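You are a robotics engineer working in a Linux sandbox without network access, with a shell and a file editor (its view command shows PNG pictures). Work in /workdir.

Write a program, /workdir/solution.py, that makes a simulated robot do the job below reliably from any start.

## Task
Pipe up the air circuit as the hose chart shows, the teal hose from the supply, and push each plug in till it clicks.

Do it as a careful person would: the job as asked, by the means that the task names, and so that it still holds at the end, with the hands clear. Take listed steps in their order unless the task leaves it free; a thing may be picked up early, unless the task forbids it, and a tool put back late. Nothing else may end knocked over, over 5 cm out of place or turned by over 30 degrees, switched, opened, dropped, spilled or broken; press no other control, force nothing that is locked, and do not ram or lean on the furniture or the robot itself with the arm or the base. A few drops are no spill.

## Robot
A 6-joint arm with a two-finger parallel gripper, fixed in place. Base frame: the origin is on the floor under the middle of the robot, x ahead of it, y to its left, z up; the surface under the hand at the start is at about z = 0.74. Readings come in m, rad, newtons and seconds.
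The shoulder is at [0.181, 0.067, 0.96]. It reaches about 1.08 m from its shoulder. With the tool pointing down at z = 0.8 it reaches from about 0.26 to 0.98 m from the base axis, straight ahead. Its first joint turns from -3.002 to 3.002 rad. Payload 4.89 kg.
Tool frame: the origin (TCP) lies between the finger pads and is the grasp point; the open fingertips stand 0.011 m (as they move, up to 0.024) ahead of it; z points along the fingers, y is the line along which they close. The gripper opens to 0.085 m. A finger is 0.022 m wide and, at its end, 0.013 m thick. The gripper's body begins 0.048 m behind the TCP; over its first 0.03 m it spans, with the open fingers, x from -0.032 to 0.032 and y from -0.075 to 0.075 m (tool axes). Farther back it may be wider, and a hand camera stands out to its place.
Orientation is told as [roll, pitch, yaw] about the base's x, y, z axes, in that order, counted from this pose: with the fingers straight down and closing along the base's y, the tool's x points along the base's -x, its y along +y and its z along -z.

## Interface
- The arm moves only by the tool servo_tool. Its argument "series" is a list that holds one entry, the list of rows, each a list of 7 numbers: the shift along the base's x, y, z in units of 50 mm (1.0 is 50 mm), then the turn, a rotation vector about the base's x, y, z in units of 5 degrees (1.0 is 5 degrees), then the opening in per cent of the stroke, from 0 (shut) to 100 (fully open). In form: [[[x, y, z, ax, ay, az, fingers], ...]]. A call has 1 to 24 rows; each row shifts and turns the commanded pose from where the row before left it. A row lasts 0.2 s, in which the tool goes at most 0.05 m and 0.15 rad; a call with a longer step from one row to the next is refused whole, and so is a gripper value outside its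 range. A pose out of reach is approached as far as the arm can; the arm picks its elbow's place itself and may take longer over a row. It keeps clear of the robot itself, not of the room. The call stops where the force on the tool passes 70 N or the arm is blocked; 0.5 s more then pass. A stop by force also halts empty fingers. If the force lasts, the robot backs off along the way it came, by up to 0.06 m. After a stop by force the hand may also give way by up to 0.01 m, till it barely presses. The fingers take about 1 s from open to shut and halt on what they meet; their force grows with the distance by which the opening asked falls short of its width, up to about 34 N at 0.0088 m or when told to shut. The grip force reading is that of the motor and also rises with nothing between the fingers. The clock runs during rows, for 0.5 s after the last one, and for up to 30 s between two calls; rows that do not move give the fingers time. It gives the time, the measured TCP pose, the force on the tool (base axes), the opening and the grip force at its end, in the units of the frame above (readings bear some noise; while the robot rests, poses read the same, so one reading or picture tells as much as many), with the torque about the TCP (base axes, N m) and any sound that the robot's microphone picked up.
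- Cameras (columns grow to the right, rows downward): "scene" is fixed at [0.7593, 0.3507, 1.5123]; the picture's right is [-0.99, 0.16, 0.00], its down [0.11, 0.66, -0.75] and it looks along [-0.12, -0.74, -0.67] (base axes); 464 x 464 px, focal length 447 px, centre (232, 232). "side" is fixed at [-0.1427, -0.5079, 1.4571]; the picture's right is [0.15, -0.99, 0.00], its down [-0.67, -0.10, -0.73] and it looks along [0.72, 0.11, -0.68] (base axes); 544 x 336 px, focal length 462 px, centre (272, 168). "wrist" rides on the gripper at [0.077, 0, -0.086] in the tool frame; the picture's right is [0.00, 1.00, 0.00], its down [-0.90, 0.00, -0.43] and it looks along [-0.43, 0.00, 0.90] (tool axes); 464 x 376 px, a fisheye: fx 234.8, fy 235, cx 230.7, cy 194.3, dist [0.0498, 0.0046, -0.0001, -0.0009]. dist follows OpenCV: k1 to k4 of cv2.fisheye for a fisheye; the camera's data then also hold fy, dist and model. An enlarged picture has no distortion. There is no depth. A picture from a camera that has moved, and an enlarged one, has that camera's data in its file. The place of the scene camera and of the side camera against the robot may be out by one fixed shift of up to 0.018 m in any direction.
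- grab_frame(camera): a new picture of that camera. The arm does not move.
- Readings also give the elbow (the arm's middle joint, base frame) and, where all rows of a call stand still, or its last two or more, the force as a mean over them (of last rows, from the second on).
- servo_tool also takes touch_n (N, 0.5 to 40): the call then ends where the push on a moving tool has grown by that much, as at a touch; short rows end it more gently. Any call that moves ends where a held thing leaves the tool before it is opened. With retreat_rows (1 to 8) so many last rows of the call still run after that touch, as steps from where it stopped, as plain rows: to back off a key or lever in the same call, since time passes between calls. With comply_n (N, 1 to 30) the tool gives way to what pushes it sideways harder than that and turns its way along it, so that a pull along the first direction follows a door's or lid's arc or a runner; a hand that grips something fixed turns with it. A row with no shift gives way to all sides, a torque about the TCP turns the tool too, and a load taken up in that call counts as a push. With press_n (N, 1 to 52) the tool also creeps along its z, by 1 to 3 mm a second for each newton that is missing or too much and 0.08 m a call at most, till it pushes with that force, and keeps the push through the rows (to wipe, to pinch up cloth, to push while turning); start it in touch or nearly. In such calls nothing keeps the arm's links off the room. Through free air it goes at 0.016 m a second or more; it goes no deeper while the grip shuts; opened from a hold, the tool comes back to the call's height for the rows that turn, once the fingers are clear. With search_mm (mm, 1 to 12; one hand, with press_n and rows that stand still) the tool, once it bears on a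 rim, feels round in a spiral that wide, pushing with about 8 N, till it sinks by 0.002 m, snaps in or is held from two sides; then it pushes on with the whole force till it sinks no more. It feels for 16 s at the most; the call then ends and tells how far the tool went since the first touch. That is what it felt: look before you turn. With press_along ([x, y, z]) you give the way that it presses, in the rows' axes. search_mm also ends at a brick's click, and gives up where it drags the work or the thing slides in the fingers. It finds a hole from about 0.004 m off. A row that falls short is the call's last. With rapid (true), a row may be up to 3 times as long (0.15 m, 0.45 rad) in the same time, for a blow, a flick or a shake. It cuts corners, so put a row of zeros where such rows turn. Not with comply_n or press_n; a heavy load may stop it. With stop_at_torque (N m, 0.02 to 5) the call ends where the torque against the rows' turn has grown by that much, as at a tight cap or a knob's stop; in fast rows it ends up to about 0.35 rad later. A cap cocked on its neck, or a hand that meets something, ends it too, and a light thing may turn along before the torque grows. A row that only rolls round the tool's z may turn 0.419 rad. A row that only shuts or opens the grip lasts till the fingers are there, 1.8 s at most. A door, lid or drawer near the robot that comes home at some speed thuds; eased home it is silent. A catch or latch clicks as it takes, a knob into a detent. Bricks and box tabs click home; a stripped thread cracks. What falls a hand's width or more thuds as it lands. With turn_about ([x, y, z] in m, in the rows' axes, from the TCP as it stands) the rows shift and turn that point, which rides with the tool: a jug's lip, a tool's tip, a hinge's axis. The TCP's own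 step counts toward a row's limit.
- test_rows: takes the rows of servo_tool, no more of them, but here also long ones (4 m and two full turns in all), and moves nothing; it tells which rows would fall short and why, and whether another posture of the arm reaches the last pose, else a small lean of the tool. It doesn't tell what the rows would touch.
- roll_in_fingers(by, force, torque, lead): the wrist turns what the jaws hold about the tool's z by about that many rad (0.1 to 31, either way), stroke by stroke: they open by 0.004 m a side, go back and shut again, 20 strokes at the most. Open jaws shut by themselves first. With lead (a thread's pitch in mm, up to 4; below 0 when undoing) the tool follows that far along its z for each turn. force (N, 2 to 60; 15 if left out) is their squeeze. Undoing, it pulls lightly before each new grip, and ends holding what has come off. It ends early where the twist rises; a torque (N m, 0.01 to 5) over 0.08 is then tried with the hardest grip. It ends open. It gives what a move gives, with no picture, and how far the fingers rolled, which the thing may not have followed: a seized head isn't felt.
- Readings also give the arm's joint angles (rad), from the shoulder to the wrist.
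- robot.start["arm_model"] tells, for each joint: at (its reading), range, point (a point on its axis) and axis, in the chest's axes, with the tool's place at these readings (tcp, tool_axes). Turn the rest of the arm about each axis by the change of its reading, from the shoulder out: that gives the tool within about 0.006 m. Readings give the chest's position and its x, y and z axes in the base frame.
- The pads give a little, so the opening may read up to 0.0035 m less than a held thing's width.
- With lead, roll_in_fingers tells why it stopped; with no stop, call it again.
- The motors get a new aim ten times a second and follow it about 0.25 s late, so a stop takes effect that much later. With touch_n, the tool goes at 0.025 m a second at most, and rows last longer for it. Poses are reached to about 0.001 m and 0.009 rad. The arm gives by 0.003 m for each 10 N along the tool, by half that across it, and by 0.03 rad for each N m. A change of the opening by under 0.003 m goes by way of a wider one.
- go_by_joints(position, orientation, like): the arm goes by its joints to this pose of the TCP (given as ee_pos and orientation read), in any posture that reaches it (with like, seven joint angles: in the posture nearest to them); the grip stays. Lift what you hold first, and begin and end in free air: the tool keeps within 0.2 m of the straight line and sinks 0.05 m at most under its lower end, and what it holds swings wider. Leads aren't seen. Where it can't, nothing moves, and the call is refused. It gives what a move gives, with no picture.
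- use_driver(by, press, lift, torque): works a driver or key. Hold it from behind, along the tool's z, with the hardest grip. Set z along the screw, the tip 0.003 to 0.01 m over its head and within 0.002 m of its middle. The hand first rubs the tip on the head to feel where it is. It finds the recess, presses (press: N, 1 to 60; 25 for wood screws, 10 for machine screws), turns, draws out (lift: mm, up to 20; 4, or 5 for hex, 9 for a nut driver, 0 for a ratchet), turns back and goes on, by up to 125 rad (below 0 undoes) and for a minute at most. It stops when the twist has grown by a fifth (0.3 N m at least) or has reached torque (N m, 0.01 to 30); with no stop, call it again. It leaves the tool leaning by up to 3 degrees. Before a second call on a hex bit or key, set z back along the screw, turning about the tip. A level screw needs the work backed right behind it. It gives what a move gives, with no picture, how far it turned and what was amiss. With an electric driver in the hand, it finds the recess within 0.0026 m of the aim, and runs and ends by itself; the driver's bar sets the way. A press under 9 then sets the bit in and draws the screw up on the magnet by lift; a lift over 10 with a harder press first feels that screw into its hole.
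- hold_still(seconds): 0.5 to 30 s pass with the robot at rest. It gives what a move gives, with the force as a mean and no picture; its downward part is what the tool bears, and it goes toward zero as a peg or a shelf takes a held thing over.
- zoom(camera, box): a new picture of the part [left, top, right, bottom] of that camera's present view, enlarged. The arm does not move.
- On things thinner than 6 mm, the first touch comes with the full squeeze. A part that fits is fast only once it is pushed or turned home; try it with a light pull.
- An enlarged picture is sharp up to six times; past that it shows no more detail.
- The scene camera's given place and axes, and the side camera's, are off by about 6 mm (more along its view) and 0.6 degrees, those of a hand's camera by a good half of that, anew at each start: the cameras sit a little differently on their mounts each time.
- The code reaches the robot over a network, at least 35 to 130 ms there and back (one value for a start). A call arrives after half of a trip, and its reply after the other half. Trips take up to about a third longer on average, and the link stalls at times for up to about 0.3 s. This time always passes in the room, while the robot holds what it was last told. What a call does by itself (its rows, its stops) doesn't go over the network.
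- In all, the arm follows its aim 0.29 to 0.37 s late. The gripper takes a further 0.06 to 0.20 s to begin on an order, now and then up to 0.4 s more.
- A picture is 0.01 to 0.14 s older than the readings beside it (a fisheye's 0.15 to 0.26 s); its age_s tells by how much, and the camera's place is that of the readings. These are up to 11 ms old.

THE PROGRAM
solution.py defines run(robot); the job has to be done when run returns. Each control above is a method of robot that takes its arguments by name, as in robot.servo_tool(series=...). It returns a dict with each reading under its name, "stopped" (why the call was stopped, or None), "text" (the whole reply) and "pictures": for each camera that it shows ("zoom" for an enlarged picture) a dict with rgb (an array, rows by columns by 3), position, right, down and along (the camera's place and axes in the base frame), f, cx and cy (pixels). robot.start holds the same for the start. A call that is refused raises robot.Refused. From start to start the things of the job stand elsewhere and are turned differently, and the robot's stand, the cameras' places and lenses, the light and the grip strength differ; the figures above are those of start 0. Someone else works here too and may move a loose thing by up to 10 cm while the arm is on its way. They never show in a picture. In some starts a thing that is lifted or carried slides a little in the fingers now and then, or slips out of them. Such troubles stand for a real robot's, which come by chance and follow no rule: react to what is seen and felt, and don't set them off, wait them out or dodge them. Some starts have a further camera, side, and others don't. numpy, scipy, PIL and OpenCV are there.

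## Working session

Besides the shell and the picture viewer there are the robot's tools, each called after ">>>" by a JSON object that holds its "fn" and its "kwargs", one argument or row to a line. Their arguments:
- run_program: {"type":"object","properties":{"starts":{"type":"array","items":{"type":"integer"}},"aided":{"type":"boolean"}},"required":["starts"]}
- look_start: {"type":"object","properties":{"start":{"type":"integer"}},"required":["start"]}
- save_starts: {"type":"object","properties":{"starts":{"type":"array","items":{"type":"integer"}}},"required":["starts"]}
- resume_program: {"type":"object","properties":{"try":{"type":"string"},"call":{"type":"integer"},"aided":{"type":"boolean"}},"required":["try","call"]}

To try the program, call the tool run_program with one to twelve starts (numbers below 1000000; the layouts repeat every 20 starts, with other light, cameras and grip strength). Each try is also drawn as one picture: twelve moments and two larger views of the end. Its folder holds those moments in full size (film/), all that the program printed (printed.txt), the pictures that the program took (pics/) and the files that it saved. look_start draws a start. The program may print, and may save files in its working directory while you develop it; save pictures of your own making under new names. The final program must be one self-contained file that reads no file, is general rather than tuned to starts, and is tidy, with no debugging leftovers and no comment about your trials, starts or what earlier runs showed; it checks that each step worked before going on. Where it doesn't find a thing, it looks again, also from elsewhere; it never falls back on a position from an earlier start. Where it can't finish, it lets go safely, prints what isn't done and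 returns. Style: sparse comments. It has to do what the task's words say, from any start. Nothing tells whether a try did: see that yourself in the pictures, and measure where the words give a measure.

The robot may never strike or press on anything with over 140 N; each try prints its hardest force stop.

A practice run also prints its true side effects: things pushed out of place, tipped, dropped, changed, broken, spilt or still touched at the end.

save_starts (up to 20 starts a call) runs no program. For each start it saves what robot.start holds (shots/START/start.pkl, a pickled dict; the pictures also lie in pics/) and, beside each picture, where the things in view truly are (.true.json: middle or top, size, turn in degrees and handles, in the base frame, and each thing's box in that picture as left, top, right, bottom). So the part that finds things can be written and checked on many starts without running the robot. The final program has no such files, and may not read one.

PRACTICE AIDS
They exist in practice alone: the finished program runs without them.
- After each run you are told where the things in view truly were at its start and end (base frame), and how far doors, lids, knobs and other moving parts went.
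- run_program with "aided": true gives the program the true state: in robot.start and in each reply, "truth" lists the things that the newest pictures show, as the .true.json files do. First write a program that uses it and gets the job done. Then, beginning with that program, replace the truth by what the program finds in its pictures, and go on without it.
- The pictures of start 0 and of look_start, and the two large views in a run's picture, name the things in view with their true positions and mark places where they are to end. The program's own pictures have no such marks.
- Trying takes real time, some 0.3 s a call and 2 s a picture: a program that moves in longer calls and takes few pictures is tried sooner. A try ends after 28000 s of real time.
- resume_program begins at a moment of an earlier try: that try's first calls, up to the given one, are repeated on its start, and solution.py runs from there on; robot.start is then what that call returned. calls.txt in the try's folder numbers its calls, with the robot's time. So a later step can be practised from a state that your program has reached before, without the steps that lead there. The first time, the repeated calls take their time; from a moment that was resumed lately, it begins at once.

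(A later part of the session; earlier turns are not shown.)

```bash
cd /workdir; cat dev/p7_job.py; cat dev/p4_space.py
```

```text
# ---------------------------------------------------------------- seeing

ZONES = [(0.36, -0.03), (-0.36, -0.03), (0.0, 0.02), (0.58, 0.0), (-0.58, 0.0), (-0.4, -0.3), (0.4, -0.3)]


class Scout:
    """Moves the hand about safely and keeps what its camera has shown of the place."""

    def __init__(self, robot):
        self.arm = Arm(robot)
        self.scene = View(robot.start["pictures"]["scene"])
        self.rng = np.random.default_rng(0)
        self.space = self.plan = self.grey = self.held = None
        self.links, self.loose, self.seated, self.setbacks = [], [], {}, 0

    def whim(self, size, count=None):
        """Noise that grows with each setback, so that a retry does not repeat the same choice."""
        return size * min(self.setbacks, 4) * self.rng.normal(size=count)

    def travel(self, p, R, load=None, room=0.02, rest=1, touch_n=None, **pace):
        arm = self.arm
        opening = SHUT if self.held else max(arm.opening, arm.width)
        poses, short = self.space.route(arm.aim_p, arm.aim_R, p, R, opening, load, room, **pace)
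        say("route", short) if short else None
        if short > 0.012:
            raise NoWay("no free way for the hand")
        touch_n = touch_n or (6 if short > 0.002 else None)
        self.go(poses, rest, **({"touch_n": touch_n} if touch_n else {}))

    def go(self, poses, rest=1, **options):
        if not self.arm.follow(poses, rest, **options):
            raise Trouble("the move was cut short (%s)" % (self.arm.stopped or "out of reach").split(";")[0])

    def picture(self, target, radius):
        view = self.arm.zoom(target, radius)
        if self.grey is not None:
            view.maps = colour_maps(view, self.grey)
        return view

    def look(self, target, radius, distance, aways, costs, side=None):
        """A picture from the cheapest of these directions that the hand can take safely."""
        arm = self.arm
        opening = STROKE if radius > 0.4 * distance else arm.opening
        costs = costs + self.whim(0.2, len(aways))
        options = [(looking_pose(target, away, distance, heading(a)), cost) for away, cost in zip(aways, costs) for a in AZIMUTHS[::3]]
        p, R = stacked([pose for pose, _ in options])
        q, _, margin = arm.kin.solve(np.vstack([arm.p, p]), np.vstack([[arm.R], R]))
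        cost = np.array([c for _, c in options]) + 0.2 * norm(q[1:] - q[0]) + 9 * (margin[1:] < 0.15)
        cost += 0.6 * np.maximum(R[:, 2, 0], 0) if side is None else -0.5 * R[:, :, 0] @ side
        batches = (b[self.space.gaps(p[b], R[b], opening) > 0.025] for b in np.array_split(np.argsort(cost), len(cost) // 40 + 1))
        for k in itertools.islice((fine[0] for fine in batches if len(fine)), 4):
            with contextlib.suppress(NoWay):
                self.travel(p[k], R[k], rest=3 * (opening == arm.opening))
                if opening != arm.opening:
                    arm.set_opening(opening)
                return self.picture(target, radius)
        raise Trouble("no place to look from")

    def look_from(self, target, radius, distance, away, side=None, earlier=()):
        aways = np.array([away] + [a for a in directions(200) if a[2] > 0.4])
        costs = 4 * np.arccos(np.clip(aways @ away, -1, 1))
        for view in earlier:
            costs += 25 * np.maximum(aways @ unit(view.at - target) - 0.85, 0)
        return self.look(target, radius, distance, aways, costs, side)

    def look_across(self, plug, target, radius, distance, earlier, side=None):
        """A side view of a plug, from well apart from the earlier views."""
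        aways = np.array([a for a in directions(400) if a[2] > 0.35])
        costs = 3 * np.maximum(np.abs(aways @ plug.way) - 0.55, 0) - 0.2 * aways @ self.board.front
        for view in earlier:
            costs += 4 * np.maximum(np.abs(aways @ unit(view.at - target)) - 0.65, 0)
        for spot in (plug.centre + 0.008 * plug.way, plug.tail, target):
            costs += 0.7 * ~self.space.sight_is_free(spot, target + distance * aways, ("own hose", "target"))
        return self.look(target, radius, distance, aways, costs, side)

    def find_board(self):
        arm = self.arm
        aim = self.scene.on_level([self.scene.cx, self.scene.cy], 0.74 + SOCKET_HEIGHT)
        arm.move(at_height(arm.p, max(arm.p[2], 1.12)), rest=0)
        for shift in [0 * UP] + [0.22 * heading(a) for a in np.arange(0, 6, 1.05)]:
            p, R = looking_pose(aim + shift, UP, 0.42, -flat(aim + shift))
            if arm.kin.solve(p[None], R[None])[2][0] > 0.05:
                arm.follow(arm.kin.between(arm.aim_p, arm.aim_R, p, R, True), 2)
                view = self.picture(aim + shift, 0.3)
                board = spot_board(view, aim + shift)
                if board:
                    return board, view
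        raise Trouble("the board was not found")

    def settle_on(self, board):
        self.board, self.space = board, Space(self.arm.kin, board)
        self.plan = Planner(self.space)

    def survey(self):
        board, overview = self.find_board()
        self.settle_on(board)
        front = azimuth(board.front)
        views = [overview]
        for target, radius, distance, az, elevation in [((0.06, -0.04, 0), 0.11, 0.22, -0.9, 0.9), ((0.0, 0.0, 0), 0.07, 0.18, 0, 0.55),
                                                        ((-0.03, -0.04, 0), 0.11, 0.22, 0.9, 0.9), ((0, -0.28, 0.03), 0.29, 0.5, 0, 0.8)]:
            views.append(self.look_from(board.place(target), radius, distance, bearing(front + az, elevation)))
        self.arm.mount[6:] = reading_offset(views)
        board, self.arm.mount, _ = calibrate(views, board, self.arm.mount)
        self.settle_on(board)
        self.grey = table_grey(overview, board)
        for view in views:
            view.maps = colour_maps(view, self.grey)
        links, self.space.things["chart"], chart = self.study_chart(views[-1])
        self.table = Table(board)
        known = [chart, board.place(box_corners([PLATE[0] - 0.02, PLATE[2] - 0.02, -SOCKET_HEIGHT], [PLATE[1] + 0.02, PLATE[3], 0]))]
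        self.table.note(overview, known)
        for zone in ZONES[:2]:
            self.table.note(self.scan(board.place([*zone, 0])), known)
        self.space.things["bulky"] = self.table.bulky_things()
        for plug in [p for p in self.loose if not p.mate]:
            self.scan(plug.hose.mean(0))
        # The back row comes first, before other hoses stand in its way, and the air supply last.
        self.links = sorted(links, key=lambda k: ("AIR" in k, SOCKETS[k[0]][1] + SOCKETS[k[1]][1], -SOCKETS[k[0]][0]))

    def study_chart(self, view):
        for u in (-0.15, 0.15, None):
            try:
                return read_chart(view, self.board)
            except Trouble:
                if u is None:
                    raise
            view = self.look_from(self.board.place((u, -0.28, 0.03)), 0.3, 0.5, bearing(azimuth(self.board.front), 0.7))

    def is_seated(self, plug, views):
        """Whether a plug that was found lines up with a seated one in all these views."""
        return any(all(norm(np.cross(unit(plug.centre - v.at), s.centre - v.at)) < 0.012 for v in views) for s in self.seated.values())

    def scan(self, place):
        """Looks down on a part of the table and renews the list of the hoses lying there."""
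        middle = at_height(place, self.board.table + PLUG_RADIUS)
        view = self.look_from(middle, 0.29, 0.48, UP, self.board.front)
        ways = np.array([heading(a) for a in np.arange(0, 2 * np.pi, 0.12)])
        plugs = find_plugs([view], lattice(middle, (0.33, 0.33, 0), 0.002), ways, HOSE_CHANNELS, 10)
        found = with_hoses([view], [p for p in plugs if self.board.off_plate(p.centre) > 0 and not self.is_seated(p, [view])])
        self.renew_loose(found, lambda p: view.inside(view.project(p.hose), 10).all())
        say("scan", *found)
        return view

    def search_round(self, place, radius=0.2):
        """Looks from three sides, which shows hoses that do not lie flat."""
        middle = at_height(place, self.board.table + 0.03)
        open_side = azimuth(place - self.board.middle + 0.25 * self.board.front)
        views = []
        for az, elevation in ((0, 1.45), (-1.0, 0.85), (1.0, 0.85)):
            views.append(self.look_from(middle, radius, 0.1 + 1.4 * radius, bearing(open_side + az, elevation), earlier=views))
        found = with_hoses(views, [self.resting(p) for p in self.plugs_near(views, middle, (radius, radius, 0.06), HOSE_CHANNELS, 8)])
        self.renew_loose(found, lambda p: False)
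        say("search", *found)

    def plugs_near(self, views, centre, half, colours, most):
        places = lattice(centre, half, max(0.002, (np.prod(half) / 1.2e5) ** (1 / 3)))
        places = places[places[:, 2] > self.board.table + 0.003]
        for seat in self.seated.values():
            places = places[norm(places - seat.tail) > 0.011]
        return [p for p in find_plugs(views, places, directions(300), colours, most) if not self.is_seated(p, views)]

    def renew_loose(self, found, was_in_view):
        def is_found(plug):
            return any(p.colour == plug.colour and norm(flat(plug.centre - p.centre)) < 0.03 and p.way @ plug.way > 0.5 for p in found)
        self.loose = found + [p for p in self.loose if not was_in_view(p) and not is_found(p)]
        self.note_loose()

    def note_loose(self, target=None, give=0.0):
        """Puts the loose hoses among the obstacles; a plug that is to be taken is listed apart."""
        cloud = np.vstack([balls([], 0)] + [hose_balls(p, give, STRAND_GIVE * (target in (p, p.mate or p))) for p in self.loose])
        own = np.zeros(len(cloud), bool)
        if target:
            own = norm(cloud[:, None, :3] - np.vstack([plug_balls(target)[:, :3], target.hose[:5]])).min(1) < 0.004
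        self.space.things.update(loose=cloud[~own], target=cloud[own])

    def forget(self, plug):
        self.loose = [p for p in self.loose if p is not plug and p is not plug.mate]
        self.note_loose()

    def resting(self, plug):
        """A plug that lies on the table gets its exact height."""
        low = self.board.table + PLUG_RADIUS
        if plug.centre[2] < low + 0.0015 and abs(plug.way[2]) < 0.12:
            return Plug(at_height(plug.centre, low), unit(flat(plug.way)), plug.colour, plug.score)
        return plug

    def locate(self, plug):
        """Measures a loose plug in space with one more picture. Gives the plug and that picture."""
        self.note_loose(plug)
        view = self.look_across(plug, plug.centre, 0.06, 0.2, plug.views[:1], flat(plug.way))
        views = [*plug.views, view]
        for found in (lambda: [refine_plug(views, plug)], lambda: self.plugs_near(views, plug.centre + 0.02 * UP, (0.03,) * 3, [plug.colour], 2)):
            for better in map(self.resting, found()):
                fits = match_plug(views, better.centre[None], better.way[None], plug.colour, 1.5)[:, 0]
                say("locate", plug, better, fits)
                if fits[-1] > 0.8 and np.sort(fits)[-2] > 0.8 and fits.mean() > 0.85:
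                    better.hose, better.mate, better.views = plug.hose - plug.tail + better.tail, plug.mate, [view]
                    self.loose[self.loose.index(plug)] = better
                    if plug.mate:
                        plug.mate.mate = better
                    return better
        raise Trouble("the plug is not where it was seen")

    def free_end(self, anchor, guess):
        """The other plug of a hose that has one end in a socket, if it shows; the hose as seen from the socket; the views."""
        near, views = guess is not None, []
        for count in range(3, 7):
            extent = np.vstack([guess.hose, guess.tip, anchor.tail]) if near else anchor.tail + 0.16 * directions(20)
            middle = (extent.min(0) + extent.max(0)) / 2
            radius = max(norm(extent - middle).max() + 0.025, 0.12)
            while len(views) < count:
                views.append(self.look_across(guess or anchor, middle, radius, 0.16 + radius, views))
            line = trace_hose(views, anchor, [])[0]
            traced = len(line) * HOSE_STEP > HOSE_LENGTH
            regions = [(guess.tail, (0.05, 0.05, 0.04))] if near else [(anchor.centre, (0.19, 0.19, 0.08))]
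            if traced and not (near and norm(line[-1] - guess.tail) < 0.025):
                regions.append((line[-1], (0.025,) * 3))
            rated = []
            for plug in [p for region in regions for p in self.plugs_near(views, *region, [anchor.colour], 3)]:
                own, reached = trace_hose(views, plug, [anchor])
                cost, plug.hose = reached.get(anchor, (30, np.vstack([own[:30], line[30::-1]])))
                fits = match_plug(views, plug.centre[None], plug.way[None], plug.colour, 1.5)[:, 0]
                plug.views = [v for v, fit in zip(views, fits) if fit > 0.85][-3:]
                say("free end", guess, plug, cost, fits, traced)
                if reached or count > 3 and plug.score > 1.1 and all(norm(plug.centre - p.centre) > 0.02 for p in self.loose):
                    rated.append((plug.score - 0.02 * cost, plug))
            best = max(rated, key=lambda r: r[0], default=(0, None))[1]
            if best and len(best.views) > 1 and best.score > 0.9:
                return best, best.hose[::-1], views
            near = bool(best) or traced
            if near:
                way = unit(line[-1] - line[-4])
                guess = best or Plug(line[-1] + TAIL * way, way, hose=line[::-1])
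        return None, line, views

    def hanging_mate(self, bend, hang):
        """Checks the mate that hangs from the upright plug in the hand: its angle from the wrist, and its pose turned back by that."""
        plug, wrist = self.held_plug(), azimuth(-self.arm.R[:, 2])
        expected = hang.turned(wrist + bend, plug.centre)
        view = self.picture(plug.tip - 0.01 * UP, 0.11)
        places = lattice((plug.centre + expected.tail) / 2 - 0.015 * UP, (0.075, 0.075, 0.054), 0.003)
        places = places[norm(np.cross(unit(places - view.at), plug.tail - view.at)) > 0.016]
        mates = [p for p in find_plugs([view], places, directions(300)[180:], [plug.colour], 4, 1.15) if not self.is_seated(p, [view])]
        mate = max(mates, key=lambda p: p.score - 5 * norm(p.centre - expected.centre), default=expected)
        say("hangs", *[1000 * (p.centre - plug.centre) @ frame(UP, heading(wrist)) for p in (expected, mate)], mate.way, mate.score)
        az = azimuth((mate.centre - plug.centre) * hang.centre[0] / 0.05 + 0.02 * heading(wrist + bend))
        back = turn(-UP * az)
        return wrapped(az - wrist), hang.drawn_to(back @ (mate.centre - plug.centre), back @ mate.way)

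    def held_plug(self):
        arm = self.arm
        return Plug(arm.p + arm.R @ self.held.centre, arm.R @ self.held.way, self.held.colour)

    def inspect(self):
        """Looks at every plug that has clicked and strikes off those that are not fully home."""
        middle, front = self.board.middle + 0.02 * UP, azimuth(self.board.front)
        views = [self.look_from(middle, 0.16, 0.34, bearing(front + az, 0.65)) for az in (0.55, -0.55)]
        for name, seat in list(self.seated.items()):
            home, closer = self.shows_home(views, seat), []
            while not home and len(closer) < 3:
                closer.append(self.look_across(seat, seat.centre, 0.05, 0.22, closer))
                home = self.shows_home(closer, seat)
            if not home:
                print("The plug at %s is not home." % name)
                del self.seated[name]
        for link in self.links:
            self.note_link(link)

    def shows_home(self, views, seat):
        heights = np.arange(-0.004, 0.012, 0.0005)
        fits = match_plug(views, seat.centre + np.outer(heights, UP), np.tile(-UP, (len(heights), 1)), seat.colour, 1.5)
        say("home", seat, fits.max(1), 1000 * heights[fits.argmax(1)])
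        return fits.max() > 0.9 and heights[fits.max(0).argmax()] < 0.0022

    def note_link(self, link):
        ends = [self.seated[name] for name in link[:2] if name in self.seated]
        cloud = [balls([], 0)] + [plug_balls(end) for end in ends]
        if len(ends) == 2:
            cloud.append(balls(arch(*ends), HOSE_RADIUS))
        self.space.things["link " + link[0]] = np.vstack(cloud)


# ---------------------------------------------------------------- free space

PARTS = [(-0.100, 0.065, -0.015, 0.015, -0.0135), (-0.028, -0.017, -0.030, -0.014, -0.022), (0.017, 0.028, -0.030, -0.014, -0.022),
         (0.042, 0.148, -0.105, -0.075, -0.014), (0.089, 0.101, -0.096, -0.084, -0.001), (-0.129, -0.101, -0.104, -0.076, -0.014),
         (-0.029, -0.001, -0.104, -0.076, -0.014), (-0.178, -0.029, -0.100, -0.080, -0.018), (0.118, 0.152, -0.017, 0.017, -0.014),
         (0.152, 0.172, -0.140, 0.005, -0.022)]
PAD_HALF, PAD_END = 0.011, 0.024
REAR = -0.5


def hand_boxes(opening):
    """The hand's +y half as boxes in the tool frame, the two finger boxes first."""
    h = 500 * opening
    boxes = [(-11, h, -14, 11, h + 6.5, 24), (-11, h, -20, 11, h + 13, 18), (-13, h + 4, -35, 13, h + 31, -18),
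             (-19, h / 2, -85, 19, h + 20, -28), (-14, 35, -94, 14, 75, -35), (-32, 0, -100, 32, 42, -48),
             (-54, 0, -120, -30, 17, -84), (-38, 0, -190, 38, 38, -100), (61, 0, -117, 99, 15, -79), (38, 0, -130, 70, 9, -100)]
    return np.array(boxes).reshape(-1, 2, 3) / 1000


def hand_corners(opening):
    return np.array([box_corners(*box) * [1, side, 1] for box in hand_boxes(opening) for side in (1, -1)])


@functools.lru_cache(maxsize=None)
def hand_field(opening):
    """Distance to the hand on a grid in the tool frame, and the grid's first corner and pitch."""
    low, pitch = np.array([-0.07, 0.0, -0.2], np.float32), 0.002
    P = low + np.float32(pitch) * np.moveaxis(np.indices((93, 46, 121), np.float32), 0, -1)
    return np.min([box_gap(P, *box) for box in np.float32(hand_boxes(opening))], 0), low, pitch


def shell(low, high, pitch):
    axes = [np.linspace(a, b, int(np.ceil((b - a) / pitch)) + 1) for a, b in zip(low, high)]
    P = np.stack(np.meshgrid(*axes), -1).reshape(-1, 3)
    return P[box_gap(P, low - np.array([0, 0, 1]), high) > -1e-6]


def balls(centres, radius):
    return np.column_stack([np.reshape(centres, (-1, 3)), np.full(len(centres), radius)])


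def plug_balls(plug):
    return balls(plug.centre + np.outer([-0.014, -0.007, 0, 0.007, 0.013, 0.019], plug.way), PLUG_RADIUS)


def arch(a, b):
    """Rough line of the hose between two plugs: a straight leg at each, and a round bend."""
    s = np.linspace(0, 1, 24)[:, None]
    lead = (a.tail - b.tail) @ (a.way + b.way) / 4

    def curve(leg):
        p, q = a.tail - max(leg + lead, 0) * a.way, b.tail - max(leg - lead, 0) * b.way
        k = 0.67 * max(norm(p - q), 0.05)
        bend = (1 - s) ** 3 * p + 3 * s * (1 - s) ** 2 * (p - k * a.way) + 3 * s * s * (1 - s) * (q - k * b.way) + s ** 3 * q
        return np.vstack([a.tail, bend, b.tail])
    line = min(map(curve, np.arange(-0.03, 0.13, 0.004)), key=lambda c: abs(norm(np.diff(c, axis=0)).sum() - HOSE_LENGTH))
    run = np.r_[0, np.cumsum(norm(np.diff(line, axis=0)))]
    return np.column_stack([np.interp(np.linspace(0, run[-1], 58), run, x) for x in line.T])


class Space:
    """The things in the room as balls, and how far the hand and the arm keep from them."""

    def __init__(self, kin, board):
        self.kin, self.board = kin, board
        plate = shell(np.array([PLATE[0], PLATE[2], PLATE[4]]), np.array(PLATE[1::2] + PLATE[4:]), 0.007)
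        rim = plate[box_gap(plate[:, :2], PLATE[0:4:2], PLATE[1::2]) > -1e-6]
        parts = [shell(np.array([u0, v0, PLATE[4] + 0.007]), np.array([u1, v1, top]), 0.007) for u0, u1, v0, v1, top in PARTS]
        self.things = {name: balls([p - 0.007 * UP], 0.0095) for name, p in board.sockets.items()}
        self.things["board"] = balls(board.place(np.vstack([rim, *parts])), 0.0005)
        self.things["stand"] = balls(at_height(kin.origin, 0) + np.outer(np.arange(0.6, 0.9, 0.08), UP), 0.16)

    @contextlib.contextmanager
    def supposing(self, more):
        self.things["supposed"] = more
        yield
        del self.things["supposed"]

    def cloud(self, without=()):
        return np.vstack([balls([], 0)] + [b for name, b in self.things.items() if name not in without])

    def height_over_floor(self, P):
        low, high = np.array([PLATE[0], PLATE[2], -1.0]), np.array(PLATE[1::2] + PLATE[4:])
        local = self.board.local(P)
        return np.minimum.reduce([P[..., 2] - self.board.table, box_gap(local, low, high), local[..., 1] - REAR])

    def point_gaps(self, P, without=(), floor=True):
        gaps = self.height_over_floor(P) if floor else np.ones(P.shape[:-1])
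        cloud = self.cloud(without)
        for radius in np.unique(cloud[:, 3]):
            tree = cKDTree(cloud[cloud[:, 3] == radius, :3], balanced_tree=False)
            gaps = np.minimum(gaps, tree.query(P, distance_upper_bound=0.12 + radius)[0] - radius)
        return gaps

    def gaps(self, p, R, opening, without=(), load=None, least_margin=0.04):
        """Least clearance at each tool pose, or -1 where the arm cannot take it."""
        _, joints, margin = self.kin.solve(p, R)
        gaps = np.full(len(p), -1.0)
        able = np.flatnonzero(margin > least_margin)
        if not len(able):
            return gaps
        p, R, joints = p[able], R[able], {k: v[able] for k, v in joints.items()}
        cloud = np.float32(self.cloud(without))
        cloud = cloud[box_gap(cloud[:, :3], p.min(0), p.max(0)) < 0.25 + cloud[:, 3]]
        field, low, pitch = hand_field(round(opening, 3))
        hand = np.empty(len(p))
        for k in range(len(p)):
            local = (cloud[:, :3] - np.float32(p[k])) @ np.float32(R[k])
            local[:, 1] = np.abs(local[:, 1])
            cell = np.rint((local - low) / pitch)
            near = np.clip(cell, 0, np.float32(field.shape) - 1)
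            hand[k] = np.min(field[tuple(near.astype(int).T)] + pitch * np.abs(cell - near) @ np.float32([0.7] * 3) - cloud[:, 3], initial=1)
        corners = self.height_over_floor(p[:, None, None] + np.einsum("nij,bcj->nbci", R, hand_corners(opening))).min(2)
        corners[:, :4] = 5 * corners[:, :4] + 0.008
        chain = [p - 0.19 * R[:, :, 2], joints["wrist2"], joints["wrist1"], joints["fore_end"]]
        chain += [joints["fore_end"] + s * (joints["elbow"] - joints["fore_end"]) for s in (0.2, 0.4, 0.6, 0.8, 1)]
        arm = self.point_gaps(np.stack(chain, 1), ("stand", *without)) - [0.045, 0.066, 0.066, 0.066, 0.05, 0.05, 0.06, 0.07, 0.085]
        gaps[able] = np.minimum.reduce([hand, corners.min(1), arm.min(1) - 0.005])
        if load is not None:
            carried = self.point_gaps(p[:, None] + load[:, :3] @ R.transpose(0, 2, 1), without) - load[:, 3]
            gaps[able] = np.minimum(gaps[able], carried.min(1))
        return gaps

    def sight_is_free(self, target, eyes, without=()):
        steps = np.r_[np.arange(0.012, 0.1, 0.005), np.arange(0.1, 0.2, 0.01)][:, None]
        return self.point_gaps(target + steps * unit(eyes - target)[:, None], without).min(1) > 0.001

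    def is_smooth(self, p, R):
        q, _, margin = self.kin.solve(p, R)
        return np.abs(np.diff(q, axis=0)).max() < 0.45 and margin[1:].min() > min(0.03, margin[0] - 0.005)

    def detours(self, p0, R0, p1, R1):
        yield []
        top, halfway = max(p0[2], p1[2]), turn(rotvec_to(R0, R1) / 2) @ R0
        for rise in (0.0, 0.03, 0.07, 0.12, 0.2):
            yield [(at_height((p0 + p1) / 2, top + rise), halfway)]
            for back in (0.0, 0.06):
                yield [(at_height(p0 - back * R0[:, 2], top + rise + back), R0), (at_height(p1 - back * R1[:, 2], top + rise + back), R1)]
        rng = np.random.default_rng(0)
        for spread in np.linspace(0.02, 0.14, 40):
            shifts = spread * (rng.normal(size=(3, 3)) + 0.7 * UP + 0.5 * self.board.front)
            out, middle, back = (p0 + shifts[0], R0), ((p0 + p1) / 2 + shifts[1], halfway), (p1 + shifts[2], R1)
            yield from ([middle], [out, back], [out, (at_height(middle[0], max(top, self.board.origin[2] + 0.2) + spread), R0), back])

    def route(self, p0, R0, p1, R1, opening, load=None, room=0.02, **pace):
        """Poses of a way that keeps clear of everything, and by how much it falls short of that."""
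        ends = self.gaps(np.array([p0, p1]), np.array([R0, R1]), opening, load=load, least_margin=-1)
        best = (-np.inf, None)
        for vias in self.detours(p0, R0, p1, R1):
            stops = [(p0, R0), *vias, (p1, R1)]
            for by_joints in (False, True)[:1 + (norm(rotvec_to(R0, R1)) > 0.8)]:
                poses = [pose for a, b in zip(stops, stops[1:]) for pose in self.kin.between(*a, *b, by_joints, **pace)]
                p, R = (np.array(a) for a in zip((p0, R0), *poses))
                if not self.is_smooth(p, R):
                    continue
                p, R = np.vstack([p[1:], (p[1:] + p[:-1]) / 2]), np.vstack([R[1:], R[1:]])
                need = np.minimum(room, np.minimum(ends[0] + 0.15 * norm(p - p0), ends[1] + 0.15 * norm(p - p1))) - 0.002
                slack = np.min(self.gaps(p, R, opening, load=load, least_margin=-1) - need)
                if slack >= 0:
                    return poses, 0.0
                best = max(best, (slack, poses), key=lambda b: b[0])
        return best[1], -best[0]
```

```bash
cd /workdir; cat dev/p1_core.py; cat ev.sh tr.sh
```

```text
"""Pipes up the pneumatic trainer: four hoses, eight push-in plugs."""
import collections
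import contextlib
import functools
import itertools

import cv2
import numpy as np
from scipy import ndimage
from scipy.optimize import least_squares
from scipy.spatial import cKDTree
from scipy.spatial.transform import Rotation

UP = np.array([0.0, 0.0, 1.0])
TOOL_DOWN = np.diag([-1.0, 1.0, -1.0])
CAMERA_AT = np.array([0.077, 0.0, -0.086])
CAMERA_AXES = np.array([[0.0, -0.9028, -0.43], [1.0, 0.0, 0.0], [0.0, -0.43, 0.9028]])
STROKE = 0.085
ARM_GIVE = 0.0006
FIRST_JOINT_FREE = 1.86


class Trouble(Exception):
    """A step did not work out; the caller may look again and retry."""


class NoWay(Trouble):
    """No safe way leads to a pose, and the arm has not moved."""


# ---------------------------------------------------------------- geometry

def unit(v):
    v = np.asarray(v, float)
    return v / (np.linalg.norm(v, axis=-1, keepdims=True) + 1e-12)


def norm(v):
    return np.linalg.norm(v, axis=-1)


def heading(angle):
    return np.array([np.cos(angle), np.sin(angle), 0.0])


def azimuth(v):
    return np.arctan2(v[1], v[0])


def angle_between(a, b):
    return np.arccos(np.clip(unit(a) @ unit(b), -1, 1))


def turn(rotvec):
    return Rotation.from_rotvec(rotvec).as_matrix()


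def turn_between(a, b):
    return turn(unit(np.cross(a, b)) * angle_between(a, b))


def rotvec_to(R_from, R_to):
    return Rotation.from_matrix(R_to @ R_from.T).as_rotvec()


def frame(z, x):
    z = unit(z)
    x = unit(x - z * (z @ x))
    return np.column_stack([x, np.cross(z, x), z])


def flat(v):
    return v * np.array([1.0, 1.0, 0.0])


def at_height(p, z):
    return np.array([p[0], p[1], z])


def wrapped(angle):
    return (angle + np.pi) % (2 * np.pi) - np.pi


def stacked(poses):
    return tuple(np.array(a) for a in zip(*poses))


def lattice(centre, half, pitch):
    return centre + np.stack(np.meshgrid(*[np.arange(-h, h + 1e-9, pitch) for h in half]), -1).reshape(-1, 3)


def box_gap(P, low, high):
    d = np.maximum(low - P, P - high)
    return norm(np.maximum(d, 0)) + np.minimum(d.max(-1), 0)


def box_corners(low, high):
    return np.array(list(itertools.product(*zip(low, high))))


def eased(count):
    speed = np.minimum(np.minimum(np.arange(1, count + 1), np.arange(count, 0, -1)), 3.0)
    return np.cumsum(speed) / speed.sum()


# ---------------------------------------------------------------- arm

class Kinematics:
    """Closed-form kinematics of the arm in its elbow-up posture."""

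    def __init__(self, start):
        model = start["arm_model"]
        used = [i for i, a in enumerate(model["axis"]) if np.any(a)]
        pts, axes = np.array(model["point"])[used], np.array(model["axis"])[used]
        self.range = np.array(model["range"])[used]
        self.origin = np.array(start["chest position"]) + pts[0]
        offs = (pts - pts[0]) @ axes[1]
        planar = pts - pts[0] - np.outer(offs, axes[1])
        self.upper_side, self.fore_side, self.wrist_side = offs[1], offs[2], offs[4]
        self.upper, self.fore = norm(np.diff(planar[1:4], axis=0))
        self.link = abs((pts[5] - pts[4]) @ axes[4])
        self.hand = abs((model["tcp"] - pts[4]) @ axes[5])

    def solve(self, p, R):
        """Joint angles, joint centres and the margin to the limits for N poses."""
        z = R[:, :, 2]
        wrist = p - self.hand * z
        w = wrist - self.origin
        rho = np.maximum(norm(w[:, :2]), self.wrist_side + 1e-6)
        q1 = np.arctan2(w[:, 1], w[:, 0]) - np.arcsin(self.wrist_side / rho)
        er = np.column_stack([np.cos(q1), np.sin(q1), 0 * q1])
        et = np.cross(UP, er)
        q5 = np.arccos(np.clip(np.sum(z * et, 1), -1, 1))
        link = unit(np.cross(z, et))
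        pitch = np.arctan2(-link[:, 2], np.sum(link * er, 1))
        w1 = w - self.link * link
        r, h = np.sum(w1 * er, 1), w1[:, 2]
        span = np.hypot(r, h)
        q3 = np.arccos(np.clip((span ** 2 - self.upper ** 2 - self.fore ** 2) / (2 * self.upper * self.fore), -1, 1))
        q2 = np.arctan2(r, h) - np.arctan2(self.fore * np.sin(q3), self.upper + self.fore * np.cos(q3))
        q4 = q2 + q3 - pitch
        x = R[:, :, 0]
        q6 = np.arctan2(np.sum(np.cross(-link, x) * z, 1), np.sum(-link * x, 1))
        q = np.column_stack([q1, q2, q3, q4, q5, q6])
        margin = np.minimum(q - self.range[:, 0], self.range[:, 1] - q).min(1)
        off_body = np.minimum.reduce([FIRST_JOINT_FREE - np.abs(q1), 2.73 - q3, 5 * np.maximum(r - 0.29, h + 0.075)])
        margin = np.minimum.reduce([margin, off_body, q3 - 0.22, q5 - 0.3, np.pi - 0.3 - q5, (rho - self.wrist_side - 0.08) * 5])
        elbow = self.origin + self.upper * (np.sin(q2)[:, None] * er + np.cos(q2)[:, None] * UP)
        fore_end = self.origin + r[:, None] * er + h[:, None] * UP
        joints = dict(elbow=elbow + self.fore_side * et, fore_end=fore_end + self.fore_side * et,
                      wrist1=fore_end + self.wrist_side * et, wrist2=wrist, side=et, link=link)
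        return q, joints, margin

    def orientation(self, q):
        er = heading(q[0])
        et = np.cross(UP, er)
        pitch = q[1] + q[2] - q[3]
        link = np.cos(pitch) * er - np.sin(pitch) * UP
        z = np.cos(q[4]) * et + np.sin(q[4]) * np.cross(et, link)
        return frame(z, turn(z * q[5]) @ -link)

    def between(self, p0, R0, p1, R1, by_joints=False, step=0.035, swing=0.12):
        """Eased poses on a straight line, turning the short way or as the wrist's joints would."""
        w = rotvec_to(R0, R1)
        q = self.solve(np.array([p0, p1]), np.array([R0, R1]))[0]
        amount = max(norm(w), np.abs(q[1] - q[0]).max() * by_joints)
        n = int(np.ceil(max(norm(p1 - p0) / step, amount / swing, 0.5) * 1.25))
        return [(p0 + (p1 - p0) * s, self.orientation(q[0] + (q[1] - q[0]) * s) if by_joints and s < 0.9999 else turn(w * s) @ R0)
                for s in eased(n)]


class View:
    """A picture with its camera. Hand-camera views follow the current mount calibration."""

    def __init__(self, pic, mount=None):
        self.rgb = pic["rgb"]
        self.f, self.cx, self.cy = pic["f"], pic["cx"] - 0.5, pic["cy"] - 0.5
        self.dist = pic.get("dist")
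        self.given_at = np.array(pic["position"], float)
        self.given_axes = Rotation.from_matrix(np.column_stack([pic["right"], pic["down"], pic["along"]])).as_matrix()
        self.set_mount(mount)

    def set_mount(self, mount):
        self.at, self.axes = self.given_at, self.given_axes
        if mount is not None:
            self.at = self.given_at + self.given_axes @ mount[:3] + mount[6:9]
            self.axes = self.given_axes @ turn(mount[3:6])

    def depth(self, P):
        return (P - self.at) @ self.axes[:, 2]

    def project(self, P):
        q = (P - self.at) @ self.axes
        if self.dist is None:
            xy = q[..., :2] / np.maximum(q[..., 2:], 1e-3)
        else:
            th = np.arctan2(norm(q[..., :2]), q[..., 2])
            bent = th * (1 + sum(k * th ** (2 * i + 2) for i, k in enumerate(self.dist)))
            xy = unit(q[..., :2]) * bent[..., None]
        return xy * self.f + [self.cx, self.cy]

    def ray(self, uv):
        xy = (np.asarray(uv, float) - [self.cx, self.cy]) / self.f
        return unit(np.concatenate([xy, np.ones_like(xy[..., :1])], -1) @ self.axes.T)

    def on_level(self, uv, z):
        d = self.ray(uv)
        return self.at + d * (z - self.at[2]) / np.minimum(d[..., 2:], -1e-3)

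    def inside(self, uv, border=0):
        h, w = self.rgb.shape[:2]
        return (uv[..., 0] >= border) & (uv[..., 0] <= w - 1 - border) & (uv[..., 1] >= border) & (uv[..., 1] <= h - 1 - border)


def sample(image, uv, channel=None):
    h, w = image.shape[:2]
    x, y = np.clip(uv[..., 0], 0, w - 1.001), np.clip(uv[..., 1], 0, h - 1.001)
    i, j = y.astype(int), x.astype(int)
    a, b = y - i, x - j
    depth = image.size // (h * w)
    at, values = (i * w + j) * depth + (0 if channel is None else channel), image.reshape(-1)
    upper = values[at] * (1 - b) + values[at + depth] * b
    lower = values[at + w * depth] * (1 - b) + values[at + (w + 1) * depth] * b
    return upper * (1 - a) + lower * a


class Arm:
    """Moves the tool, keeps the latest readings and takes pictures."""

    def __init__(self, robot):
        self.robot = robot
        self.kin = Kinematics(robot.start)
        self.sounds = []
        self.read(robot.start)
        self.aim_p, self.aim_R = self.p, self.R
        self.opening = self.width
        self.lens = robot.start["pictures"]["wrist"]
        self.mount = np.zeros(9)
        self.mount[6:9] = self.p + self.R @ CAMERA_AT - self.lens["position"]

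    def read(self, reply):
        self.p = np.array(reply["ee_pos"], float)
        self.R = Rotation.from_euler("xyz", reply["orientation"]).as_matrix() @ TOOL_DOWN
        self.force = np.array(reply.get("mean force", reply["force"]), float)
        self.width = reply["gripper_width"]
        self.stopped = reply.get("stopped")
        self.text = reply.get("text", "")
        self.sounds += [line for line in self.text.splitlines() if line.startswith("heard")]

    def heard(self, *words):
        """Whether one of these sounds has come since it was last asked for."""
        before = len(self.sounds)
        self.sounds = [line for line in self.sounds if not any(word in line for word in words)]
        return len(self.sounds) < before

    def send(self, rows, **options):
        grip = float(np.clip(100 * self.opening / STROKE, 0, 100))
        series = [[float(a) for a in (*(d / 0.05), *(np.degrees(w) / 5), grip)] for d, w in rows]
        self.read(self.robot.servo_tool(series=[series], **options))
        for d, w in rows:
            self.aim_p, self.aim_R = self.aim_p + d, turn(w) @ self.aim_R
        cut = bool(self.stopped) or "out of reach" in self.text
        say("off aim", self.p - self.aim_p, rotvec_to(self.R, self.aim_R)) if not cut and "press_n" not in options and (norm(self.p - self.aim_p) > 0.004 or norm(rotvec_to(self.R, self.aim_R)) > 0.04) else None
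        if cut or "press_n" in options or norm(self.p - self.aim_p) > 0.004 + ARM_GIVE * norm(self.force):
            self.aim_p, self.aim_R = self.p - ARM_GIVE * self.force * (not cut), self.R
        return not cut

    def rows_through(self, poses):
        rows, p, R = [], self.aim_p, self.aim_R
        for p1, R1 in poses:
            d, w = p1 - p, rotvec_to(R, R1)
            n = int(max(1, np.ceil(norm(d) / 0.048), np.ceil(norm(w) / 0.14)))
            rows += [(d / n, w / n)] * n
            p, R = p1, R1
        return rows

    def follow(self, poses, rest=1, **options):
        """Runs through the poses, one row each. False if the arm was stopped on the way."""
        rows = self.rows_through(poses) + [(np.zeros(3), np.zeros(3))] * rest
        return all(self.send(rows[i:i + 24], **options) for i in range(0, len(rows), 24))

    def move(self, p, R=None, step=0.035, rest=1, **options):
        R = self.aim_R if R is None else R
        return self.follow(self.kin.between(self.aim_p, self.aim_R, np.asarray(p, float), R, step=step), rest, **options)

    def wait(self, rows=2):
        self.follow([], rows)

    def set_opening(self, opening):
        self.opening = opening
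        self.wait(3)

    def trim(self, p, R, within=0.0008, tries=3):
        """Removes what the servo left of the way to a pose."""
        for _ in range(tries):
            d, w = p - self.p, rotvec_to(self.R, R)
            if norm(d) < within and norm(w) < 0.015:
                break
            self.follow([(self.aim_p + 0.8 * d, turn(w * (norm(w) > 0.012)) @ self.aim_R)], 2)
        self.aim_p, self.aim_R = self.p, self.R

    def zoom(self, target, radius):
        """An enlarged hand-camera picture of a ball round the target."""
        axes = self.R @ CAMERA_AXES
        lens = View({**self.lens, "position": self.p + self.R @ CAMERA_AT,
                     "right": axes[:, 0], "down": axes[:, 1], "along": axes[:, 2]})
        u, v = lens.project(target)
        h, w = lens.rgb.shape[:2]
        half = np.clip(lens.f * np.arctan(radius / norm(target - lens.at)), 36, h / 2 - 8)
        u, v = np.clip(u, half, w - half), np.clip(v, half, h - half)
        reply = self.robot.zoom(camera="wrist", box=[int(round(a)) for a in (u - half, v - half, u + half, v + half)])
        view = View(reply["pictures"]["zoom"], self.mount)
        view.tool_p, view.tool_R, view.opening = self.p, self.R, self.width
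        return view


def looking_pose(target, away, distance, side):
    """Tool pose with the camera at that distance and bearing, the target clear above the fingers."""
    sight = unit([-0.19, 0.0, 0.98])
    R = frame(-away, side) @ frame(sight, np.array([1.0, 0.0, 0.0])).T
    return target + distance * unit(away) - R @ CAMERA_AT, R


def bearing(az, elevation):
    return np.cos(elevation) * heading(az) + np.sin(elevation) * UP

#!/bin/bash
# usage: ev.sh run [from-call] : events only
grep "##" runs/$1/trace.txt | grep -v "## home\|## in hand\|## entry\|## pushed\|## free end.*> 30 " | sed -e 's/   ## //' -e 's/\[ 50.51 -50.21\] 0.0/plain/' -e "s/'//g" | awk -v n=${2:-0} '/STEP at call/{on=($4>=n)} on||n==0' | cut -c1-${3:-230}
#!/bin/bash
# usage: tr.sh run : compact trace
sed -e 's/.stops so far[^N]*N.,* *//; s/look_across/LA/; s/first_end/1/; s/second_end/2/; s/push_home/PH/; s/stopped in row \([0-9]*\): the force on the tool changed by as much[^]]*/TOUCH\1/; s/the tool went since the first touch/went/; s/it sank and bears again, or is held from two sides[^]]*/sank/; s/, /,/g' runs/$1/trace.txt
```

```bash
cd /workdir; ./ev.sh 024_start39 0 220 | head -120
```

```text
scan <y [364.9 5. -65. ] [0.25 0.97 0. ] s1.14 m> <y [422.7 -11.5 -65. ] [0.26 0.97 0. ] s1.18 m> <t [322.1 95.6 -65. ] [0.54 0.84 0. ] s0.99 m> <t [272.9 129.4 -65. ] [0.55 0.83 0. ] s1.02 m>
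scan <y [-347.1 -95.5 -65. ] [-0.4 0.92 0. ] s1.15 m> <y [-292. -71.7 -65. ] [-0.38 0.92 0. ] s1.13 m> <y [-245.9 110.1 -65. ] [-0.22 0.98 0. ] s1.17 m> <y [-188. 125.5 -65. ] [-0.19 0.98 0. ] s1.15 m>
STEP at call 18 []
rated <y [-347.1 -95.5 -65. ] [-0.4 0.92 0. ] s1.15 m> plain 0.0073
rated <y [-292. -71.7 -65. ] [-0.38 0.92 0. ] s1.13 m> plain 0.0155
rated <y [-245.9 110.1 -65. ] [-0.22 0.98 0. ] s1.17 m> [ 16.94 -30.73] 1 -1.0
rated <y [-188. 125.5 -65. ] [-0.19 0.98 0. ] s1.15 m> [ 72.07 -68.98] 0.88 0.0088
rated <y [364.9 5. -65. ] [0.25 0.97 0. ] s1.14 m> plain 0.0066
rated <y [422.7 -11.5 -65. ] [0.26 0.97 0. ] s1.18 m> plain -1.0
locate <y [-292. -71.7 -65. ] [-0.38 0.92 0. ] s1.13 m> <y [-291.7 -70.5 -65. ] [-0.33 0.95 0. ] s1.27> [1.08 1.13]
rated <y [-291.7 -70.5 -65. ] [-0.33 0.95 0. ] s1.27 m> plain 0.0127
chose 0.0127 <y [-291.7 -70.5 -65. ] [-0.33 0.95 0. ] s1.27 m> <held [-2.5 21.1] t58.0 s0.00> 90.0
take <y [-291.7 -70.5 -65. ] [-0.33 0.95 0. ] s1.27 m> <y [-291.3 -71.9 -65. ] [-0.4 0.92 0. ] s1.38> 1.52
way in [ 0.97 -0. -0.22]
hangs [ -0. 50.51 -50.21] [ -9.67 51.02 -50.62] [ 0.16 0.21 -0.96] 1.77
first OUT -25.05 97.77
STEP at call 43 [OUT]
free end <- [ 17.9 -120.4 -14.4] [ 0.24 0.12 -0.96] s0.00> <y [ 14.2 -104.3 -15.6] [ 0.23 0.01 -0.97] s1.42> 1.81 [1.68 1.28 1.18] True
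onward 0.0 18
regrip 0.0166 18 -61.9 <held [ 4.3 26.7] t40.0 s0.00>
take <y [ 14.2 -104.3 -15.6] [ 0.23 0.01 -0.97] s1.42> <y [ 14.2 -104.2 -15.6] [ 0.23 0.01 -0.97] s1.38> 0.53
PRINT Setback: the plug is no longer where it was
STEP at call 53 [OUT]
free end <y [ 14.2 -104.3 -15.6] [ 0.23 0.01 -0.97] s1.42> <y [ 13.7 -105. -16.7] [ 0.23 -0. -0.97] s1.43> 2.7 [1.56 1.6 0.83] True
onward 0.0 12
regrip 0.0207 12 -59.18 <held [ 4.3 26.7] t40.0 s0.00>
take <y [ 13.7 -105. -16.7] [ 0.23 -0. -0.97] s1.43> <y [ 13.7 -104.4 -16.1] [ 0.22 -0.02 -0.97] s1.37> 0.61
way in [ 0. 0. -1.]
PRINT Setback: the fingers do not hold a plug
STEP at call 71 [OUT]
free end None <y [ 14. -103.8 -16.5] [ 0.24 0.01 -0.97] s1.36> 20.99 [1.46 1.16 1.37] True
onward 0.0 12
regrip 0.022 12 -60.63 <held [-2.1 19.3] t32.0 s0.00>
take <y [ 14. -103.8 -16.5] [ 0.24 0.01 -0.97] s1.36> <y [ 13.8 -104. -15.8] [ 0.23 0.01 -0.97] s1.32> 0.9
way in [-0. 0. -1.]
PRINT Setback: the fingers do not hold a plug
STEP at call 88 [OUT]
free end None <y [ 13.5 -103.2 -15. ] [ 0.25 0.05 -0.97] s1.12> 4.28 [1.44 1.09 0.56] True
free end None <y [ 13.5 -103.2 -15.1] [ 0.25 0.05 -0.97] s1.12> 4.11 [1.44 1.09 0.55] True
free end None <y [ 18.1 -88.5 -2.8] [ 0.46 0.66 -0.59] s0.85> 4.71 [1.18 0.67 0.52] True
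lead 0.024 <- [ -9.1 -110.3 75.7] [ 0.28 0.03 -0.96] s0.00> <held [ 5.3 21.9] t68.0 s0.00> [-0.1 1. -0. ] [ 102.35 -180.59 -76.5 ]
pinch 0.96 -0.001
way in [ 0. 0. -1.]
PRINT Setback: the move was cut short (stopped in row 5: the force on the tool changed by as much as was asked)
STEP at call 107 [OUT]
free end None <y [ 2.2 -130.2 -18.8] [ 0.31 -0.23 -0.92] s1.15> 6.66 [1.26 1.29 0.64] True
free end None <y [ 2.2 -130.3 -18.7] [ 0.31 -0.23 -0.92] s1.15> 6.52 [1.25 1.3 0.64] True
onward 0.0 0
onward 0.008 6
regrip 0.0215 6 -129.82 <held [-0.9 27. ] t32.0 s0.00>
route inf
PRINT Setback: no free way for the hand
STEP at call 116 [OUT]
rated <y [-245.9 110.1 -65. ] [-0.22 0.98 0. ] s1.17 m> [ 16.94 -30.73] 1 -1.0
rated <y [-188. 125.5 -65. ] [-0.19 0.98 0. ] s1.15 m> [ 72.07 -68.98] 0.88 0.0119
rated <y [364.9 5. -65. ] [0.25 0.97 0. ] s1.14 m> plain 0.0021
rated <y [422.7 -11.5 -65. ] [0.26 0.97 0. ] s1.18 m> plain -1.0
locate <y [-188. 125.5 -65. ] [-0.19 0.98 0. ] s1.15 m> <y [-188.1 124.2 -65. ] [-0.25 0.97 0. ] s1.26> [1.11 1.4 ]
rated <y [-188.1 124.2 -65. ] [-0.25 0.97 0. ] s1.26 m> [ 72.23 -74.43] 0.97 0.0243
chose 0.0243 <y [-188.1 124.2 -65. ] [-0.25 0.97 0. ] s1.26 m> <held [ 2.6 21.9] t68.0 s0.00> 90.0
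take <y [-188.1 124.2 -65. ] [-0.25 0.97 0. ] s1.26 m> <y [-187.7 124.8 -65. ] [-0.22 0.98 0. ] s1.46> 1.52
way in [ 0.92 -0. -0.39]
hangs [ -0. 72.23 -74.43] [ -8.48 78.15 -76.74] [ 0.05 0.2 -0.98] 1.7
first A 44.95 95.26
STEP at call 141 [OUT, A]
free end <- [-61.3 49.2 -14. ] [ 0.19 -0.06 -0.98] s0.00> <y [-52.5 46.4 -15.2] [ 0.01 -0.19 -0.98] s1.39> 8.7 [1.43 1.48 1.14] True
free end <- [-61.3 49.2 -14. ] [ 0.19 -0.06 -0.98] s0.00> <y [-67.8 46.1 -8.3] [-0.89 -0.24 -0.38] s0.75> 14.1 [0.45 0.34 1.27] True
onward 0.0 40
regrip 0.0236 40 -62.79 <held [ 3.2 21.1] t58.0 s0.00>
take <y [-52.5 46.4 -15.2] [ 0.01 -0.19 -0.98] s1.39> <y [-53.1 47.8 -16.1] [-0.01 -0.13 -0.99] s1.31> 1.22
way in [ 0. 0. -1.]
second IN 0.0212 84.95 30
STEP at call 170 [OUT, A, IN]
rated <y [364.9 5. -65. ] [0.25 0.97 0. ] s1.14 m> plain 0.0163
rated <y [422.7 -11.5 -65. ] [0.26 0.97 0. ] s1.18 m> plain -1.0
locate <y [364.9 5. -65. ] [0.25 0.97 0. ] s1.14 m> <y [364.8 5.2 -65. ] [0.24 0.97 0. ] s1.30> [1.14 1.32]
rated <y [364.8 5.2 -65. ] [0.24 0.97 0. ] s1.30 m> plain 0.0126
chose 0.0126 <y [364.8 5.2 -65. ] [0.24 0.97 0. ] s1.30 m> <held [ 2.6 21.9] t68.0 s0.00> -90.0
take <y [364.8 5.2 -65. ] [0.24 0.97 0. ] s1.30 m> <y [366.3 6.5 -65. ] [0.29 0.96 0. ] s1.45> 1.52
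way in [ 0.92 0. -0.39]
hangs [ -0. -50.51 -50.21] [ -7.99 -52.22 -49.93] [-0.17 -0.17 -0.97] 1.75
first PULL -95.05 -96.33
STEP at call 195 [OUT, A, IN, PULL]
free end <- [-111.6 -37.3 -14.3] [ 0.08 -0.23 -0.97] s0.00> <y [-110. -42.8 -16.2] [ 0.04 -0.23 -0.97] s1.31> 21.92 [0.92 1.37 1.45] True
onward 0.0 42
regrip 0.0223 42 20.09 <held [-1.5 19.8] t40.0 s0.00>
take <y [-110. -42.8 -16.2] [ 0.04 -0.23 -0.97] s1.31> <y [-109.9 -42.8 -15.5] [ 0.02 -0.21 -0.98] s1.40> 1.39
way in [-0. 0. -1.]
second B 0.0234 -5.05 10
STEP at call 222 [OUT, A, IN, PULL, B]
rated <t [322.1 95.6 -65. ] [0.54 0.84 0. ] s0.99 m> plain 0.0084
rated <t [272.9 129.4 -65. ] [0.55 0.83 0. ] s1.02 m> plain 0.0097
locate <t [272.9 129.4 -65. ] [0.55 0.83 0. ] s1.02 m> <t [274.4 131.8 -65. ] [0.56 0.83 0. ] s1.19> [0.89 1.48]
rated <t [274.4 131.8 -65. ] [0.56 0.83 0. ] s1.19 m> plain 0.0138
chose 0.0138 <t [274.4 131.8 -65. ] [0.56 0.83 0. ] s1.19 m> <held [-4.6 20.3] t48.0 s0.00> -90.0
take <t [274.4 131.8 -65. ] [0.56 0.83 0. ] s1.19 m> <t [273.6 130.9 -65. ] [0.57 0.82 0. ] s1.37> 1.31
way in [ 1. 0. -0.05]
hangs [ -0. -50.51 -50.21] [ -9.33 -52.43 -52.75] [-0.36 0.11 -0.93] 1.56
first AIR -45.05 -97.36
STEP at call 244 [OUT, A, IN, PULL, B, AIR]
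free end <- [178.6 30.5 -15.4] [-0.36 -0.12 -0.93] s0.00> <t [172.6 33.2 -16.4] [-0.12 -0.18 -0.98] s1.38> 6.16 [1.55 1.05 1.38] True
onward 0.0 42
regrip 0.0256 42 62.66 <held [-1.5 19.8] t40.0 s0.00>
take <t [172.6 33.2 -16.4] [-0.12 -0.18 -0.98] s1.38> <t [172.5 33.1 -15.6] [-0.13 -0.19 -0.97] s1.34> 1.15
way in [ 0. 0. -1.]
second P 0.0194 4.95 17
STEP at call 270 [OUT, A, IN, PULL, B, AIR, P]
free end None <y [ 3.3 -130.8 -18.1] [ 0.34 -0.23 -0.91] s1.07> 3.63 [1.1 1.25 0.66] True
free end None <y [ 3.4 -130.7 -18.1] [ 0.34 -0.22 -0.91] s1.07> 3.74 [1.1 1.26 0.65] True
onward 0.0 0
onward 0.008 0
lead 0.0155 <- [ -42.1 -116.4 112.2] [-0.58 -0.09 -0.81] s0.00> <held [ 5.3 21.9] t68.0 s0.00> [-0.8 -0.13 0.59] [ 51.38 -189.63 -76.5 ]
pinch 1.0 0.0025
way in [ 0. -0. -1.]
PRINT Setback: the move was cut short (stopped in row 2: the force on the tool changed by as much as was asked)
STEP at call 289 [OUT, A, IN, PULL, B, AIR, P]
free end None <y [ 26.8 -101.4 -1. ] [ 0.36 -0.02 -0.93] s0.95> 4.74 [0.71 1.47 0.38] True
free end <y [ 26.8 -101.4 -1. ] [ 0.36 -0.02 -0.93] s0.95> <y [ 25.8 -101.9 0.2] [ 0.38 -0. -0.92] s1.11> 3.97 [0.62 1.34 0.4 1.36] True
onward 0.0 0
onward 0.008 0
```

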